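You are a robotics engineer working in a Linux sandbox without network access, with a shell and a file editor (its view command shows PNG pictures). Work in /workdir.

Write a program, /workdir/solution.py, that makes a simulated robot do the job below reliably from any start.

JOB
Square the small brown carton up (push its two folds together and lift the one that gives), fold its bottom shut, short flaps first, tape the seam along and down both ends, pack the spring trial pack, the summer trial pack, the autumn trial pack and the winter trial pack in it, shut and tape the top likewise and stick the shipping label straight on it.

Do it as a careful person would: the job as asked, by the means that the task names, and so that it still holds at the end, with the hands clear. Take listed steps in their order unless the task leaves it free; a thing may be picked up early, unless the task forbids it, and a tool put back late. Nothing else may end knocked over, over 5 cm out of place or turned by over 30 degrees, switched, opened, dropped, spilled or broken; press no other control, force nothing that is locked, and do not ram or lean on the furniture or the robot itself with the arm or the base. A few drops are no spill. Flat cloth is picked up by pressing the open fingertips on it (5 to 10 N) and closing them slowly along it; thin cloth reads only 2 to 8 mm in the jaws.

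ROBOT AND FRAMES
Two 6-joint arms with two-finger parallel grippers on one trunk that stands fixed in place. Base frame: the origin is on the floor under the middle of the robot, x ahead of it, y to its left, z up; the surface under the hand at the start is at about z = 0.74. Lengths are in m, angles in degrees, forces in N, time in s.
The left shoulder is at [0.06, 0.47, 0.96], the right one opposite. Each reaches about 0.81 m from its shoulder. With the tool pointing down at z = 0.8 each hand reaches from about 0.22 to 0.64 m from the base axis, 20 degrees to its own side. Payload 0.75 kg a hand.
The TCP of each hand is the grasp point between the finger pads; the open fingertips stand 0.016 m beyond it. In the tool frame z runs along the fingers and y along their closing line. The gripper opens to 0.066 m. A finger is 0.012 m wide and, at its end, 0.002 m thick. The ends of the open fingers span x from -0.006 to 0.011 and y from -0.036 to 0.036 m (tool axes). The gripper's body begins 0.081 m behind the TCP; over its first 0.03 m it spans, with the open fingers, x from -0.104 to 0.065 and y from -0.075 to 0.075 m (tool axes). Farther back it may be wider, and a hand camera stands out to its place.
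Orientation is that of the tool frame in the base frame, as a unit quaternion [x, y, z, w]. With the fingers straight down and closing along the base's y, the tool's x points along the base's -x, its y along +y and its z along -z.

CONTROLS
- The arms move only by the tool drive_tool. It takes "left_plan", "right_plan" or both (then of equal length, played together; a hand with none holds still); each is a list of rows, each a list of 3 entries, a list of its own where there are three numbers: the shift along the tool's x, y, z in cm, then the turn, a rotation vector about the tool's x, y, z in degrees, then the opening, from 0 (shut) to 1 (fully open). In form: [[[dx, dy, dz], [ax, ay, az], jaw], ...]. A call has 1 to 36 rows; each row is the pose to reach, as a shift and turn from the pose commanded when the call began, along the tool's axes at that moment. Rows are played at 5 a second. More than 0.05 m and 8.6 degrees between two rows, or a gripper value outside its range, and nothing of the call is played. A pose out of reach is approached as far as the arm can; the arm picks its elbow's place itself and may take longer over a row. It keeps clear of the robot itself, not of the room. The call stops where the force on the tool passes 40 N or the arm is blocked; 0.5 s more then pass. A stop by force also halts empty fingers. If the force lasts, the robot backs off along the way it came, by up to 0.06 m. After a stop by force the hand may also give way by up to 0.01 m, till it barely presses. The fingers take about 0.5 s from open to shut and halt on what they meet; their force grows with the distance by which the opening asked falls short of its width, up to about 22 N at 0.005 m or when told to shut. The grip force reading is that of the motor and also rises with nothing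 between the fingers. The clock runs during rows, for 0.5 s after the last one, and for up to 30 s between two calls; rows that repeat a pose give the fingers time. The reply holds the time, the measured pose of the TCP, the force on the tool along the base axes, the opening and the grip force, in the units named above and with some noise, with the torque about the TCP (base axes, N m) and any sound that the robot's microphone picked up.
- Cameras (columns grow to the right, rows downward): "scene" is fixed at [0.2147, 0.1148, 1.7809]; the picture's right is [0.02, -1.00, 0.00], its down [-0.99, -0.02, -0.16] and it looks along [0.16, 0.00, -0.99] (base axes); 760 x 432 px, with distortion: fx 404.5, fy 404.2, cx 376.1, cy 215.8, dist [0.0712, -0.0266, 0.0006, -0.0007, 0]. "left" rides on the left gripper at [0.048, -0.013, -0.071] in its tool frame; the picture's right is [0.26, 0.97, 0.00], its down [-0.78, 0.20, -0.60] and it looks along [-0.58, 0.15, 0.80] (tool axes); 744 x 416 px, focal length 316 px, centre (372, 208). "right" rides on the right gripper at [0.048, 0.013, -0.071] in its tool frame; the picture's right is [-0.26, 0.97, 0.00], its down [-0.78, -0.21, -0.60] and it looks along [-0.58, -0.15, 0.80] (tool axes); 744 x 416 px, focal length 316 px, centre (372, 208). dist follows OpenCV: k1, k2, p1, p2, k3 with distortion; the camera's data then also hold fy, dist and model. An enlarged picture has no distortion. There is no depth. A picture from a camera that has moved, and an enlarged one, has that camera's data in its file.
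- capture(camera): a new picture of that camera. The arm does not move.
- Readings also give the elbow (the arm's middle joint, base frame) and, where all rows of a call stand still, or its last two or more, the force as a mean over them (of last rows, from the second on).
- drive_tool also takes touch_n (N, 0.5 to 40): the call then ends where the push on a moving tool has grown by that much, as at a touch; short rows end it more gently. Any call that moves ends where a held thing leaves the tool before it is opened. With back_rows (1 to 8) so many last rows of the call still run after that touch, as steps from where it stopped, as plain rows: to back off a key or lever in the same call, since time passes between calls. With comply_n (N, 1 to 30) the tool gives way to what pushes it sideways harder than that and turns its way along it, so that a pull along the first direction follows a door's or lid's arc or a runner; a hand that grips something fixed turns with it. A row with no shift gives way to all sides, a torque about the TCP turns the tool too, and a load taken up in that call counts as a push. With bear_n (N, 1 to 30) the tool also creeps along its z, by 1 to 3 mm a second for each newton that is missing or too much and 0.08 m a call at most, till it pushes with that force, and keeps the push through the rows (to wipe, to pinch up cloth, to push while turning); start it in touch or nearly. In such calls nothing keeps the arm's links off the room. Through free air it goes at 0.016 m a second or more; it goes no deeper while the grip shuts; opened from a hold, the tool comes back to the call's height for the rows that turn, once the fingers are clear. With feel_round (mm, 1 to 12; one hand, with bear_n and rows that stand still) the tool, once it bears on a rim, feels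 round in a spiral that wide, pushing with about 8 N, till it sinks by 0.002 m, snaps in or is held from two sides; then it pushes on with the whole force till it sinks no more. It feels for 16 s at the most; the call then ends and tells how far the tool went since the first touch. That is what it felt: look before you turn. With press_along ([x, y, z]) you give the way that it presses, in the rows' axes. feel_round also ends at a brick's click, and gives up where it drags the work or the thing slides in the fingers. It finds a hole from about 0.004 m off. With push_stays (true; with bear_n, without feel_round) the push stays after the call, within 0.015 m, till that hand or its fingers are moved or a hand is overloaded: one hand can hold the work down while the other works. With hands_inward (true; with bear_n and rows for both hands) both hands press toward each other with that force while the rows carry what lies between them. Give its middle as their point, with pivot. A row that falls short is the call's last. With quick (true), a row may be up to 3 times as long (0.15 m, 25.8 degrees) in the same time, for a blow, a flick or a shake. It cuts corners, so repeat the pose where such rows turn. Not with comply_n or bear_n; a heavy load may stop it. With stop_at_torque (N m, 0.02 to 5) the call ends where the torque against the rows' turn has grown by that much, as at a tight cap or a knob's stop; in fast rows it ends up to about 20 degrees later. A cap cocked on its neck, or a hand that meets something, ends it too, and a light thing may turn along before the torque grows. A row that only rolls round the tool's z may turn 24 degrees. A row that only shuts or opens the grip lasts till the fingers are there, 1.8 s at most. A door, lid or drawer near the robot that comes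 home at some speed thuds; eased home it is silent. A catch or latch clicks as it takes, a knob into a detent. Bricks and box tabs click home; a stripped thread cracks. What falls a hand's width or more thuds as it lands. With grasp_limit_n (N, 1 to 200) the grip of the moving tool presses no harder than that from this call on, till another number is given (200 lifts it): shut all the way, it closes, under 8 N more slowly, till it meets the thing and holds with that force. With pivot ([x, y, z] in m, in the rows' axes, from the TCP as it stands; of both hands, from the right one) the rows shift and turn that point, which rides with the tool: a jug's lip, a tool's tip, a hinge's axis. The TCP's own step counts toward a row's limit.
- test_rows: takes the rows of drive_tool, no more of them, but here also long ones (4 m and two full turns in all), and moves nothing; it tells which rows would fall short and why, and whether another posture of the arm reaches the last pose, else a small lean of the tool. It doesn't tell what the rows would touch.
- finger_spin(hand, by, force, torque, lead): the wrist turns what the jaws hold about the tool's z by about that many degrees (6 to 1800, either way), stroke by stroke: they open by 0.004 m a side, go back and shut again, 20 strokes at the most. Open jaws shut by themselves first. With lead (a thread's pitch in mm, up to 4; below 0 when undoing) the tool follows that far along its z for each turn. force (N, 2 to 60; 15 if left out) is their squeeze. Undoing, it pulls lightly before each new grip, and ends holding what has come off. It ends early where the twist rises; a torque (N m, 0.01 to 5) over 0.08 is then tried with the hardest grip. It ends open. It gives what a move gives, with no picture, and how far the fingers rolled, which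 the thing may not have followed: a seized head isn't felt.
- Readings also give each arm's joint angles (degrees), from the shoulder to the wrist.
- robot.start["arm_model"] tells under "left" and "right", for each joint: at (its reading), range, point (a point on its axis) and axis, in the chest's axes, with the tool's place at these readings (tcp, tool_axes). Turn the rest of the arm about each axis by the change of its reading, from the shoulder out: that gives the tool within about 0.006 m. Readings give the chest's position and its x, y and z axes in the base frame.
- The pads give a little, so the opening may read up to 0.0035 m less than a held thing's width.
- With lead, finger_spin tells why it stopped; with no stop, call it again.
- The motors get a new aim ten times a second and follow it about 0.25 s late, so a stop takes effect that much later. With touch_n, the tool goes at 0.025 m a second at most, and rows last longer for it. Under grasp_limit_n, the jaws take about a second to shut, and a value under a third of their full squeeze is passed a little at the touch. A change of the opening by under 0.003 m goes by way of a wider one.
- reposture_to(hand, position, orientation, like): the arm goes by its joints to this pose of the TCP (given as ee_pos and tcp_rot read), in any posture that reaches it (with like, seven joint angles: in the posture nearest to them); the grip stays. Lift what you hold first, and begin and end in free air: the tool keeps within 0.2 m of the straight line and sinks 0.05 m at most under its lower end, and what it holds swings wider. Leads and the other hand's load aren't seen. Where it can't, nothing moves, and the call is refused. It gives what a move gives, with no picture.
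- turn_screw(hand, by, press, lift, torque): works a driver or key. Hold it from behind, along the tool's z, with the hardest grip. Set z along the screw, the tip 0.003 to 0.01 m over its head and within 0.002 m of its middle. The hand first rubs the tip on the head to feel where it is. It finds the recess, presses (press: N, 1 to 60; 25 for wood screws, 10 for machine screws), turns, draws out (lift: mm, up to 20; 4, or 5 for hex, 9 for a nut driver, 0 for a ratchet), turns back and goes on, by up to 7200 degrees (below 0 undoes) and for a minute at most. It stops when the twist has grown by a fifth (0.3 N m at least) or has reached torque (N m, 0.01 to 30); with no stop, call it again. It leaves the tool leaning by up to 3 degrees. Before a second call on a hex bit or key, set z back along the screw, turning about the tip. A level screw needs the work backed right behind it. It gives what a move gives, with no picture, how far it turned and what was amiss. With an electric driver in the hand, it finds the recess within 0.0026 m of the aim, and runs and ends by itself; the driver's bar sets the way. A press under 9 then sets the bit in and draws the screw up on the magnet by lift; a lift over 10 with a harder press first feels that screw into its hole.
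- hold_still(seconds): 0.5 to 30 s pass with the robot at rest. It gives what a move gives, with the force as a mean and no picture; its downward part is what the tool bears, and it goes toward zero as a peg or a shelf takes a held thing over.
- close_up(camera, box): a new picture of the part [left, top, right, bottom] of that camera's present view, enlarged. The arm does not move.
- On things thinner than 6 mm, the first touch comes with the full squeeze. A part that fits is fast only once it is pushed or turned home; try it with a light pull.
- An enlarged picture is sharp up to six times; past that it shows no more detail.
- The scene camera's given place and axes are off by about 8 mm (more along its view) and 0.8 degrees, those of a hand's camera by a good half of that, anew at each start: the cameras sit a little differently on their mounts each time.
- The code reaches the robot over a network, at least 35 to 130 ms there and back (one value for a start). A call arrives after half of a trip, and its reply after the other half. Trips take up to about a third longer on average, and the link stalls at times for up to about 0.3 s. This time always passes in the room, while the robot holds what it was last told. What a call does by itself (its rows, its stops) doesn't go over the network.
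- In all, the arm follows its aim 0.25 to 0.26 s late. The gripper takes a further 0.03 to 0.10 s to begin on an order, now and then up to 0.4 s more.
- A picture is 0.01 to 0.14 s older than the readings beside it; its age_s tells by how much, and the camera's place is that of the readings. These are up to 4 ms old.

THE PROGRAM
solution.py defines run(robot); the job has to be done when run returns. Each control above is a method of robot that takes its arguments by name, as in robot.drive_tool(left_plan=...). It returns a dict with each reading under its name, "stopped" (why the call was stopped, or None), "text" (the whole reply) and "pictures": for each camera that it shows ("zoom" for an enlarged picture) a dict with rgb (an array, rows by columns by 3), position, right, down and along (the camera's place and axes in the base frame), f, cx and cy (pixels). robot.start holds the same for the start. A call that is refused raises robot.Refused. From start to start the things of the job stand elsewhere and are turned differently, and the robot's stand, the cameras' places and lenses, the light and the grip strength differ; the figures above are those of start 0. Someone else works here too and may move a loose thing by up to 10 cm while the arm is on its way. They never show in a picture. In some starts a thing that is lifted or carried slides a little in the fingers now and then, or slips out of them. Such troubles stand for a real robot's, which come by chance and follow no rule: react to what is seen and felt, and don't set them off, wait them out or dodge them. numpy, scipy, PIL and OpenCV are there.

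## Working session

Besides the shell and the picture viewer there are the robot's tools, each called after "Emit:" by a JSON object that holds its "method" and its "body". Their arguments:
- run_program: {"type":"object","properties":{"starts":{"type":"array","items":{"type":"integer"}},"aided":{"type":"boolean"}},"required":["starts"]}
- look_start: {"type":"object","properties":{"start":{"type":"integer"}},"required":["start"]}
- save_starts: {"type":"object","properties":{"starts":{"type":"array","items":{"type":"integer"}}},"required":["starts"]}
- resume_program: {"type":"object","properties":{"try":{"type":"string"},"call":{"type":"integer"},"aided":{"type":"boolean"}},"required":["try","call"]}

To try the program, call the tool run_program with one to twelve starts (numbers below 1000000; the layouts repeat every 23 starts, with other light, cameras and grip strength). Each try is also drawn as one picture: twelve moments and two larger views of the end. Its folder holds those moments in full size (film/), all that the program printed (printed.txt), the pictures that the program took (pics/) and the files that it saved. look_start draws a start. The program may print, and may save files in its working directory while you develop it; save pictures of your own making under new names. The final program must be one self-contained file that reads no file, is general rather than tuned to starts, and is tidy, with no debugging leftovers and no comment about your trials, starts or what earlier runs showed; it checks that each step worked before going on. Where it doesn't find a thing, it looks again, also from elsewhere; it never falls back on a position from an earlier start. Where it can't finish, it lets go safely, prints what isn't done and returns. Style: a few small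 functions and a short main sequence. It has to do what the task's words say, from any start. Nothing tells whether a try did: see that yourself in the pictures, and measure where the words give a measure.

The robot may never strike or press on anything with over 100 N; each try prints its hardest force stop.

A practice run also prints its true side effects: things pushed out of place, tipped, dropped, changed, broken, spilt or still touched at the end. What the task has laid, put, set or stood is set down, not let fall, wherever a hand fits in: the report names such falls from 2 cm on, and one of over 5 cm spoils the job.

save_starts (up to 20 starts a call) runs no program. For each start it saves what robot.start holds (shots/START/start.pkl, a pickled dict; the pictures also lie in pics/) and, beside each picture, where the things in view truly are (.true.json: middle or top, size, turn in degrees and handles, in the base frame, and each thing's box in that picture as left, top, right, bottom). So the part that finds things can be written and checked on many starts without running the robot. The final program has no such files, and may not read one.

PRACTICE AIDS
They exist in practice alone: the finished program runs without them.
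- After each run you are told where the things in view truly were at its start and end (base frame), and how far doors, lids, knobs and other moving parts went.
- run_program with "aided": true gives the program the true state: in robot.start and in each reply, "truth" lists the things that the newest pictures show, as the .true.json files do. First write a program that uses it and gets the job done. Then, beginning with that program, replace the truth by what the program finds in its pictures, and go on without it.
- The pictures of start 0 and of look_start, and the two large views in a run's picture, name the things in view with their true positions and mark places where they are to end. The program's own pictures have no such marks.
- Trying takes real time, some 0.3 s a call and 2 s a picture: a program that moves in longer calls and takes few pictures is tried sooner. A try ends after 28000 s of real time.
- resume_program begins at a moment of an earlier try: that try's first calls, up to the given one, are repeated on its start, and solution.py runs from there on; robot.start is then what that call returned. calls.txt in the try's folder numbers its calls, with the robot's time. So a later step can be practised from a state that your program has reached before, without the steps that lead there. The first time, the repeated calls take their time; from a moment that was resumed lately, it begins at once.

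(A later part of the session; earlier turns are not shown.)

Emit:
{"method": "run_program", "body": {"starts": [273,280,284,241], "aided": true}}

```text
start 273: the program ran to its end; ended at 158 s after 71 calls; force stops 1, the hardest at 40 N; side effects: tc gun is still touched; picture: runs/103_start273/film.png
truly, at the start (base frame, m): spring trial pack middle [0.305, 0.27, 0.76], turned -88.0 degrees; small brown carton inside top [0.355, -0.045, 0.818], turned -90.0 degrees; summer trial pack middle [0.377, 0.191, 0.76], turned -106.0 degrees; autumn trial pack middle [0.43, 0.27, 0.76], turned -91.0 degrees; winter trial pack middle [0.441, 0.348, 0.76], turned 96.0 degrees; shipping label middle [0.555, 0.23, 0.815], turned -90.0 degrees; small brown carton left bottom flap middle [0.315, -0.01, 0.748], turned to 0.0 degrees (shut 90.0, open 0.0); small brown carton front bottom flap middle [0.311, -0.045, 0.742], turned to 0.0 degrees (shut 90.0, open 0.0); small brown carton left wall middle [0.4, -0.01, 0.748], turned to 2.0 degrees (shut 90.0, open 0.0); label feeder middle [0.581, 0.23, 0.777], turned -90.0 degrees; small brown carton back bottom flap middle [0.311, -0.195, 0.751], turned to 0.0 degrees (shut 90.0, open 0.0); small brown carton left top flap middle [0.485, -0.01, 0.748], turned to 0.0 degrees (shut 90.0, open 0.0); small brown carton front top flap middle [0.489, -0.045, 0.742], turned to 0.0 degrees (shut 90.0, open 0.0); small brown carton back wall middle [0.4, -0.195, 0.751], turned to 178.0 degrees (shut 90.0, open 0.0); small brown carton back top flap middle [0.489, -0.195, 0.751], turned to 0.0 degrees (shut 90.0, open 0.0)
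truly, at the end (base frame, m): small brown carton middle [0.4, -0.045, 0.742], turned -90.0 degrees; spring trial pack middle [0.305, 0.27, 0.76], turned -88.0 degrees; small brown carton inside top [0.355, -0.045, 0.818], turned -90.0 degrees; summer trial pack middle [0.377, 0.191, 0.76], turned -106.0 degrees; autumn trial pack middle [0.43, 0.27, 0.76], turned -91.0 degrees; winter trial pack middle [0.441, 0.348, 0.76], turned 96.0 degrees; shipping label middle [0.555, 0.23, 0.815], turned -90.0 degrees; red tape gun middle [0.419, -0.527, 0.893], turned -153.0 degrees; small brown carton back top flap middle [0.489, -0.195, 0.751], turned to 0.0 degrees (shut 90.0, open 0.0); small brown carton back wall middle [0.4, -0.195, 0.751], turned to 178.0 degrees (shut 90.0, open 0.0); small brown carton back bottom flap middle [0.311, -0.195, 0.751], turned to 0.0 degrees (shut 90.0, open 0.0)
truly, parts that move: small brown carton left bottom flap turns from 90 (shut) to 0 (open) degrees: 0 at the start, 0 to 0 on the way, 0 at the end; small brown carton front bottom flap turns from 90 (shut) to 0 (open) degrees: 0 at the start, 0 to 0 on the way, 0 at the end; small brown carton left wall turns from 90 (shut) to 0 (open) degrees: 2 at the start, 2 to 2 on the way, 2 at the end; small brown carton back bottom flap turns from 90 (shut) to 0 (open) degrees: 0 at the start, 0 to 0 on the way, 0 at the end; small brown carton left top flap turns from 90 (shut) to 0 (open) degrees: 0 at the start, 0 to 0 on the way, 0 at the end; small brown carton front top flap turns from 90 (shut) to 0 (open) degrees: 0 at the start, 0 to 0 on the way, 0 at the end; small brown carton back wall turns from 90 (shut) to 0 (open) degrees: 178 at the start, 178 to 178 on the way, 178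 at the end; small brown carton back top flap turns from 90 (shut) to 0 (open) degrees: 0 at the start, 0 to 0 on the way, 0 at the end

start 280: the program ran to its end; ended at 369 s after 146 calls; force stops 1, the hardest at 40 N; side effects: none; picture: runs/103_start280/film.png
truly, at the start (base frame, m): small brown carton middle [0.45, -0.101, 0.742], turned -91.0 degrees; spring trial pack middle [0.393, 0.392, 0.76], turned 35.0 degrees; small brown carton inside top [0.406, -0.1, 0.818], turned -91.0 degrees; summer trial pack middle [0.362, 0.263, 0.76], turned -177.0 degrees; autumn trial pack middle [0.472, 0.203, 0.76], turned 2.0 degrees; winter trial pack middle [0.36, 0.132, 0.76], turned -140.0 degrees; shipping label middle [0.604, 0.239, 0.815], turned -70.0 degrees; small brown carton left bottom flap middle [0.366, -0.064, 0.748], turned to 0.0 degrees (shut 90.0, open 0.0); small brown carton front bottom flap middle [0.361, -0.099, 0.742], turned to 0.0 degrees (shut 90.0, open 0.0); small brown carton left wall middle [0.451, -0.066, 0.748], turned to 2.0 degrees (shut 90.0, open 0.0); small brown carton left top flap middle [0.536, -0.067, 0.748], turned to 0.0 degrees (shut 90.0, open 0.0); small brown carton front top flap middle [0.539, -0.102, 0.742], turned to 0.0 degrees (shut 90.0, open 0.0); small brown carton back bottom flap middle [0.359, -0.249, 0.751], turned to 0.0 degrees (shut 90.0, open 0.0); small brown carton back wall middle [0.448, -0.251, 0.751], turned to 178.0 degrees (shut 90.0, open 0.0); small brown carton back top flap middle [0.537, -0.252, 0.751], turned to 0.0 degrees (shut 90.0, open 0.0); label feeder middle [0.629, 0.248, 0.777], turned -70.0 degrees
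truly, at the end (base frame, m): small brown carton middle [0.449, -0.1, 0.742], turned -92.0 degrees; spring trial pack middle [0.393, 0.392, 0.76], turned 35.0 degrees; small brown carton inside top [0.404, -0.098, 0.818], turned -92.0 degrees; summer trial pack middle [0.362, 0.263, 0.76], turned -177.0 degrees; autumn trial pack middle [0.472, 0.203, 0.76], turned 2.0 degrees; winter trial pack middle [0.36, 0.132, 0.76], turned -140.0 degrees; shipping label middle [0.604, 0.239, 0.815], turned -70.0 degrees; red tape gun middle [0.423, -0.538, 0.827], turned -88.0 degrees; small brown carton back bottom flap middle [0.353, -0.246, 0.751], turned to 0.1 degrees (shut 90.0, open 0.0); small brown carton back wall middle [0.442, -0.25, 0.751], turned to 178.0 degrees (shut 90.0, open 0.0)
truly, parts that move: small brown carton left bottom flap turns from 90 (shut) to 0 (open) degrees: 0 at the start, 0 to 0 on the way, 0 at the end; small brown carton front bottom flap turns from 90 (shut) to 0 (open) degrees: 0 at the start, 0 to 0.1 on the way, 0.1 at the end; small brown carton left wall turns from 90 (shut) to 0 (open) degrees: 2 at the start, 2 to 2 on the way, 2 at the end; small brown carton left top flap turns from 90 (shut) to 0 (open) degrees: 0 at the start, 0 to 0 on the way, 0 at the end; small brown carton front top flap turns from 90 (shut) to 0 (open) degrees: 0 at the start, 0 to 0 on the way, 0 at the end; small brown carton back bottom flap turns from 90 (shut) to 0 (open) degrees: 0 at the start, 0 to 0.1 on the way, 0.1 at the end; small brown carton back wall turns from 90 (shut) to 0 (open) degrees: 178 at the start, 178 to 178 on the way, 178 at the end; small brown carton back top flap turns from 90 (shut) to 0 (open) degrees: 0 at the start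, 0 to 0.5 on the way, 0.4 at the end
fetch gun: stopped in row 24 (right hand): the force on the tool passed its limit at 40 N (the readings are from after the stop); the commanded pose is now the measured one
fetch gun: the tape gun is not seen

start 284: the program ran to its end; ended at 166 s after 75 calls; force stops 1, the hardest at 46 N; side effects: tc gun is still touched; picture: runs/103_start284/film.png
truly, at the start (base frame, m): spring trial pack middle [0.454, 0.326, 0.76], turned 140.0 degrees; small brown carton inside top [0.362, -0.111, 0.818], turned -81.0 degrees; summer trial pack middle [0.339, 0.374, 0.76], turned -25.0 degrees; autumn trial pack middle [0.433, 0.16, 0.76], turned 52.0 degrees; winter trial pack middle [0.583, 0.166, 0.76], turned 120.0 degrees; shipping label middle [0.575, 0.329, 0.815], turned -117.0 degrees; label feeder middle [0.599, 0.317, 0.777], turned -117.0 degrees; small brown carton left bottom flap middle [0.316, -0.083, 0.748], turned to 0.0 degrees (shut 90.0, open 0.0); small brown carton front bottom flap middle [0.318, -0.118, 0.742], turned to 0.0 degrees (shut 90.0, open 0.0); small brown carton left wall middle [0.4, -0.069, 0.748], turned to 2.0 degrees (shut 90.0, open 0.0); small brown carton left top flap middle [0.484, -0.055, 0.748], turned to 0.0 degrees (shut 90.0, open 0.0); small brown carton front top flap middle [0.493, -0.089, 0.742], turned to 0.0 degrees (shut 90.0, open 0.0); small brown carton back bottom flap middle [0.342, -0.266, 0.751], turned to 0.0 degrees (shut 90.0, open 0.0); small brown carton back wall middle [0.43, -0.252, 0.751], turned to 178.0 degrees (shut 90.0, open 0.0)
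truly, at the end (base frame, m): small brown carton middle [0.406, -0.104, 0.742], turned -81.0 degrees; spring trial pack middle [0.454, 0.326, 0.76], turned 140.0 degrees; small brown carton inside top [0.362, -0.111, 0.818], turned -81.0 degrees; summer trial pack middle [0.339, 0.374, 0.76], turned -25.0 degrees; autumn trial pack middle [0.433, 0.16, 0.76], turned 52.0 degrees; winter trial pack middle [0.583, 0.166, 0.76], turned 120.0 degrees; shipping label middle [0.575, 0.329, 0.815], turned -117.0 degrees; red tape gun middle [0.409, -0.544, 0.896], turned -154.0 degrees; small brown carton right top flap middle [0.52, -0.273, 0.744], turned to -0.0 degrees (shut 90.0, open 0.0); small brown carton back wall middle [0.43, -0.252, 0.751], turned to 178.0 degrees (shut 90.0, open 0.0); small brown carton back bottom flap middle [0.342, -0.266, 0.751], turned to 0.0 degrees (shut 90.0, open 0.0); small brown carton back top flap middle [0.518, -0.237, 0.751], turned to 0.0 degrees (shut 90.0, open 0.0); label feeder middle [0.599, 0.317, 0.777], turned -117.0 degrees
truly, parts that move: small brown carton left bottom flap turns from 90 (shut) to 0 (open) degrees: 0 at the start, 0 to 0 on the way, 0 at the end; small brown carton front bottom flap turns from 90 (shut) to 0 (open) degrees: 0 at the start, 0 to 0 on the way, 0 at the end; small brown carton left wall turns from 90 (shut) to 0 (open) degrees: 2 at the start, 2 to 2 on the way, 2 at the end; small brown carton left top flap turns from 90 (shut) to 0 (open) degrees: 0 at the start, 0 to 0 on the way, 0 at the end; small brown carton front top flap turns from 90 (shut) to 0 (open) degrees: 0 at the start, 0 to 0 on the way, 0 at the end; small brown carton back bottom flap turns from 90 (shut) to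 0 (open) degrees: 0 at the start, 0 to 0 on the way, 0 at the end; small brown carton back wall turns from 90 (shut) to 0 (open) degrees: 178 at the start, 178 to 178 on the way, 178 at the end; small brown carton back top flap turns from 90 (shut) to 0 (open) degrees: 0 at the start, 0 to 0 on the way, 0 at the end

start 241: the program ran to its end; ended at 256 s after 108 calls; force stops 0; side effects: none; picture: runs/103_start241/film.png
truly, at the start (base frame, m): small brown carton middle [0.387, -0.12, 0.742], turned -88.0 degrees; spring trial pack middle [0.31, 0.357, 0.76], turned -109.0 degrees; small brown carton inside top [0.343, -0.122, 0.818], turned -88.0 degrees; summer trial pack middle [0.29, 0.193, 0.76], turned 73.0 degrees; autumn trial pack middle [0.442, 0.344, 0.76], turned 149.0 degrees; winter trial pack middle [0.438, 0.142, 0.76], turned 128.0 degrees; shipping label middle [0.575, 0.172, 0.815], turned -97.0 degrees; small brown carton left bottom flap middle [0.301, -0.088, 0.748], turned to 0.0 degrees (shut 90.0, open 0.0); small brown carton left wall middle [0.386, -0.085, 0.748], turned to 2.0 degrees (shut 90.0, open 0.0); small brown carton front bottom flap middle [0.298, -0.123, 0.742], turned to 0.0 degrees (shut 90.0, open 0.0); label feeder middle [0.601, 0.168, 0.777], turned -97.0 degrees; small brown carton left top flap middle [0.471, -0.083, 0.748], turned to 0.0 degrees (shut 90.0, open 0.0); small brown carton front top flap middle [0.476, -0.118, 0.742], turned to 0.0 degrees (shut 90.0, open 0.0); small brown carton back bottom flap middle [0.303, -0.273, 0.751], turned to 0.0 degrees (shut 90.0, open 0.0); small brown carton back wall middle [0.392, -0.27, 0.751], turned to 178.0 degrees (shut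 90.0, open 0.0); small brown carton back top flap middle [0.48, -0.267, 0.751], turned to 0.0 degrees (shut 90.0, open 0.0)
truly, at the end (base frame, m): small brown carton middle [0.387, -0.12, 0.742], turned -88.0 degrees; spring trial pack middle [0.31, 0.357, 0.76], turned -109.0 degrees; small brown carton inside top [0.343, -0.122, 0.818], turned -88.0 degrees; summer trial pack middle [0.29, 0.193, 0.76], turned 73.0 degrees; autumn trial pack middle [0.442, 0.344, 0.76], turned 149.0 degrees; winter trial pack middle [0.438, 0.142, 0.76], turned 128.0 degrees; shipping label middle [0.575, 0.172, 0.815], turned -97.0 degrees; red tape gun middle [0.418, -0.508, 0.769], turned 17.0 degrees; small brown carton back bottom flap middle [0.303, -0.273, 0.751], turned to 0.0 degrees (shut 90.0, open 0.0); small brown carton back wall middle [0.392, -0.27, 0.751], turned to 178.0 degrees (shut 90.0, open 0.0); small brown carton back top flap middle [0.48, -0.267, 0.751], turned to 0.0 degrees (shut 90.0, open 0.0); small brown carton front bottom flap middle [0.298, -0.123, 0.742], turned to 0.0 degrees (shut 90.0, open 0.0); small brown carton left bottom flap middle [0.301, -0.088, 0.748], turned to 0.0 degrees (shut 90.0, open 0.0)
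truly, parts that move: small brown carton left bottom flap turns from 90 (shut) to 0 (open) degrees: 0 at the start, 0 to 0 on the way, 0 at the end; small brown carton left wall turns from 90 (shut) to 0 (open) degrees: 2 at the start, 2 to 2 on the way, 2 at the end; small brown carton front bottom flap turns from 90 (shut) to 0 (open) degrees: 0 at the start, 0 to 0 on the way, 0 at the end; small brown carton left top flap turns from 90 (shut) to 0 (open) degrees: 0 at the start, 0 to 0 on the way, 0 at the end; small brown carton front top flap turns from 90 (shut) to 0 (open) degrees: 0 at the start, 0 to 0 on the way, 0 at the end; small brown carton back bottom flap turns from 90 (shut) to 0 (open) degrees: 0 at the start, 0 to 0 on the way, 0 at the end; small brown carton back wall turns from 90 (shut) to 0 (open) degrees: 178 at the start, 178 to 178 on the way, 178 at the end; small brown carton back top flap turns from 90 (shut) to 0 (open) degrees: 0 at the start, 0 to 0 on the way, 0 at the end
```

```bash
cd /workdir; cut -c4-120 tmp/v2.txt; for r in runs/103_*; do echo $r; sed -n '/FINISHED/,$p' $r/log.txt | cut -c1-220; done
```

```text
_start277/data/0507_gun_scene.pkl  dropped flat [  0.407  -0.578 -15.178] 0.0
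   none
_start277/data/0509_gun_right.pkl  dropped over [ 0.503 -0.517 51.609] 0.91
_start277/data/0512_gun_right.pkl  dropped flat [ 0.545 -0.546 31.916] 0.63
   none
_start277/data/0515_gun_right.pkl  dropped over [   0.55    -0.595 -168.826] 0.49
   none
_start280/data/0297_gun_scene.pkl  dropped on its rim [  0.642  -0.407 135.791] 0.83
_start280/data/0300_gun_right.pkl  dropped on its rim [  0.653  -0.4   145.598] 0.8
_start280/data/0303_gun_right.pkl  dropped on its rim [  0.654  -0.395 142.628] 0.84
_start280/data/0306_gun_right.pkl  dropped on its rim [  0.656  -0.41  139.982] 0.87
_start273/data/0533_gun_scene.pkl  dropped over [  0.455  -0.42  104.435] 0.88
_start273/data/0535_gun_right.pkl  dropped over [  0.457  -0.419 103.768] 0.91
_start273/data/0538_gun_right.pkl  dropped over [  0.463  -0.421 104.26 ] 0.89
_start273/data/0541_gun_right.pkl  dropped over [  0.457  -0.422 105.019] 0.92
   none
_start268/data/0680_gun_scene.pkl  dropped flat [  0.633  -0.38  126.797] 0.94
_start268/data/0683_gun_right.pkl  dropped flat [  0.615  -0.381 125.457] 0.93
_start268/data/0688_gun_scene.pkl  dropped flat [  0.633  -0.38  126.797] 0.94
_start268/data/0691_gun_right.pkl  dropped flat [  0.614  -0.38  124.393] 0.92
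_start268/data/0806_gun_scene.pkl  dropped flat [ 0.431 -0.502 42.312] 0.9
_start268/data/0900_gun_scene.pkl  dropped flat [ 0.522 -0.428 26.39 ] 0.93
_start268/data/0994_gun_scene.pkl  dropped flat [ 0.53  -0.421 27.337] 0.93
_start274/data/0770_gun_scene.pkl  dropped flat [ 0.49  -0.389 22.687] 0.92
   none
_start274/data/0772_gun_right.pkl  dropped flat [ 0.489 -0.388 23.471] 0.94
_start274/data/0907_gun_scene.pkl  dropped flat [ 0.495 -0.383 22.68 ] 0.92
   none
_start274/data/0909_gun_right.pkl  dropped flat [ 0.493 -0.38  24.778] 0.93
_start284/data/0214_gun_scene.pkl  dropped flat [ 0.649 -0.412 -2.508] 0.92
_start284/data/0502_gun_scene.pkl  dropped flat [  0.651  -0.44  -18.664] 0.91
98108673095703
runs/103_start241
FINISHED call 51 t 127.5
  gun #53 0.441 -0.495 17 err (-9 -7 0.6) m0.95 1.4s
VARIANT 2 12:49:15
  gun #55 0.441 -0.495 16 err (-9 -7 0.1) m0.95 2.0s
  stays 0.95 [ 0.0069  0.0007 -0.1619]
    grasp [-0.0101 -0.0046 -0.0004] 0.0222
  #76 reposture_to:  | heard: thud
TRUE before #78 [0.586, -0.535, 0.962] 94.0 87
  dropped flat [ 0.737 -0.617 95.224] 0.95
  dropped flat [ 0.719 -0.602 94.509] 0.94
  dropped flat [ 0.658 -0.578 99.486] 0.94
  dropped flat [ 0.584 -0.542 98.946] 0.95
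   drag 0.0219
  dropped flat [ 0.441 -0.497 17.311] 0.93
TRUE after #108 [0.418, -0.508, 0.769] 17.0 0
done 251.2
runs/103_start273
FINISHED call 51 t 120.3
  gun #53 0.449 -0.464 11 err (1 -2 0.7) m0.96 2.0s
VARIANT 0 12:49:08
   drag 0.0217
  gun #63 0.516 -0.468 1 err (2 -3 0.6) m0.95 2.1s
   flip 0.0218
   flip 0.0216
  #71 drive_tool: stopped in row 12 (right hand): the force on the tool passed its limit at 40 N (the readin | 
CRASH Stopped('stopped in row 12 (right hand): the force on the tool passed its limit at 40 N (the readings are from after the stop); the commanded pose is now the measured one') play:340 < <genexpr>:296 < move:296 < go:
runs/103_start280
FINISHED call 52 t 131.3
  gun #56 0.541 -0.432 -10 err (12 5 3.1) m0.86 3.6s
VARIANT 3 12:49:25
  gun #60 0.541 -0.432 -10 err (12 5 3.0) m0.87 3.6s
  stays 0.78 [-0.0022  0.0083  0.5314]
    grasp [0.007  0.0049 0.0009] 0.0222
TRUE before #83 [0.521, -0.423, 0.827] 42.0 90
  dropped on its rim [ 0.542 -0.406 76.425] 0.78
  dropped on its rim [ 0.627 -0.435 85.824] 0.8
  dropped over [ 0.498 -0.379 55.937] 0.85
  dropped over [ 0.506 -0.377 55.819] 0.91
   drag 0.022
  dropped on its rim [ 0.465 -0.556 65.056] 0.84
  dropped flat [   0.523   -0.509 -161.616] 0.55
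  dropped over [ 0.513 -0.464 -0.025] 0.91
   flip 0.0221
   flip 0.0218
  #121 drive_tool: stopped in row 24 (right hand): the force on the tool passed its limit at 40 N (the readin | 
PRINT fetch gun: stopped in row 24 (right hand): the force on the tool passed its limit at 40 N (the readings are from after the stop); the commanded pose is now the measured one
  dropped flat [  0.422  -0.524 -18.818] 0.0
  dropped on its rim [ 0.507 -0.522 72.523] 0.61
  dropped on its rim [ 0.437 -0.517 88.265] 0.76
  dropped on its rim [  0.48   -0.546 150.117] 0.66
  dropped flat [ 0.529 -0.493 54.328] 0.62
PRINT fetch gun: the tape gun is not seen
CRASH Failed('the tape gun is not seen') search:611 < dropped_gun:858 < fetch_gun:1638 < persist:1032 < fetch:2118 < gun_test:2128 < <lambda>:2131 < guarded:2109
runs/103_start284
FINISHED call 51 t 119.2
  gun #53 0.649 -0.414 -3 err (11 1 1.5) m0.95 1.3s
VARIANT 1 12:49:10
   drag 0.0216
  #60 drive_tool:  | right hand out of reach, approached as far as the arm can: row 20 (row 20: the arm can't take that pose from this posture; short by 0.007 m and 1.0 degrees)
  gun #68 0.519 -0.470 5 err (11 -1 1.8) m0.97 4.1s
   flip 0.0217
   flip 0.0219
  #75 drive_tool: stopped in row 9 (right hand): the force on the tool passed its limit at 46 N (the reading | 
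CRASH Stopped('stopped in row 9 (right hand): the force on the tool passed its limit at 46 N (the readings are from after the stop); the commanded pose is now the measured one') play:340 < <genexpr>:296 < move:296 < go:2
```

```bash
cd /workdir; wc -l src/*.py; cat b.sh; cat mk.py; ls runs | tail -20
```

```text
    61 src/aided.py
   205 src/core.py
   124 src/dev.py
    78 src/dev0.py
    19 src/exp.py
   548 src/eye.py
  1012 src/job.py
    12 src/main.py
   141 src/rig.py
    19 src/things.py
  2219 total
#!/bin/bash
# build solution.py for an experiment: b.sh 'job(robot,...)'
cd /workdir; rm -f tmp/counter; cat src/core.py src/things.py src/rig.py $(ls src/eye.py 2>/dev/null) src/job.py src/dev.py src/aided.py $(ls src/exp.py 2>/dev/null) > solution.py; printf "def run(robot):\n    guarded(lambda: $1)\n" >> solution.py; python3 -m py_compile solution.py && date
"""Build the final solution.py from src/, without the development hooks."""
import re,ast,sys
parts=[open('/workdir/src/%s.py'%n).read() for n in ('core','things','rig','eye','job','main')]
s=''.join(parts)
def strip(line):
    while True:
        m=re.search(r'; (log\(|eye\.note\(|self\.note\(|self\.warn\(|self\.match = |self\.x = )',line)
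        if not m: return line
        depth=0; k=m.start()+2; q=None
        while k<len(line):
            c=line[k]
            if q: q=None if c==q else q
            elif c in '"\'': q=c
            elif c in '([{': depth+=1
            elif c in ')]}': depth-=1
            elif c==';' and depth==0: break
            elif c=='#' and depth==0:
                while line[k-1]==' ': k-=1
                break
            k+=1
        line=line[:m.start()]+line[k:]
s='\n'.join(strip(l) for l in s.split('\n') if not re.match(r'\s*(log\(|self\.match = )',l))
s=re.sub(r'\n    def (note|warn)\(self, \*a\):\n        pass\n','',s)
assert not re.search(r'\blog\(|\.note\(|\.warn\(|self\.match\b',s.replace('np.log(','')),re.findall(r'.*(?:\blog\(|\.note\(|\.warn\(|self\.match\b).*',s.replace('np.log(',''))
ast.parse(s); open(sys.argv[1] if len(sys.argv)>1 else '/workdir/solution.py','w').write(s); print(len(s.split('\n')),'lines')
101_start241
101_start264
101_start268
101_start273
102_start275
102_start276
102_start277
102_start278
102_start279
102_start280
102_start281
102_start282
102_start283
102_start284
102_start285
102_start286
103_start241
103_start273
103_start280
103_start284
```

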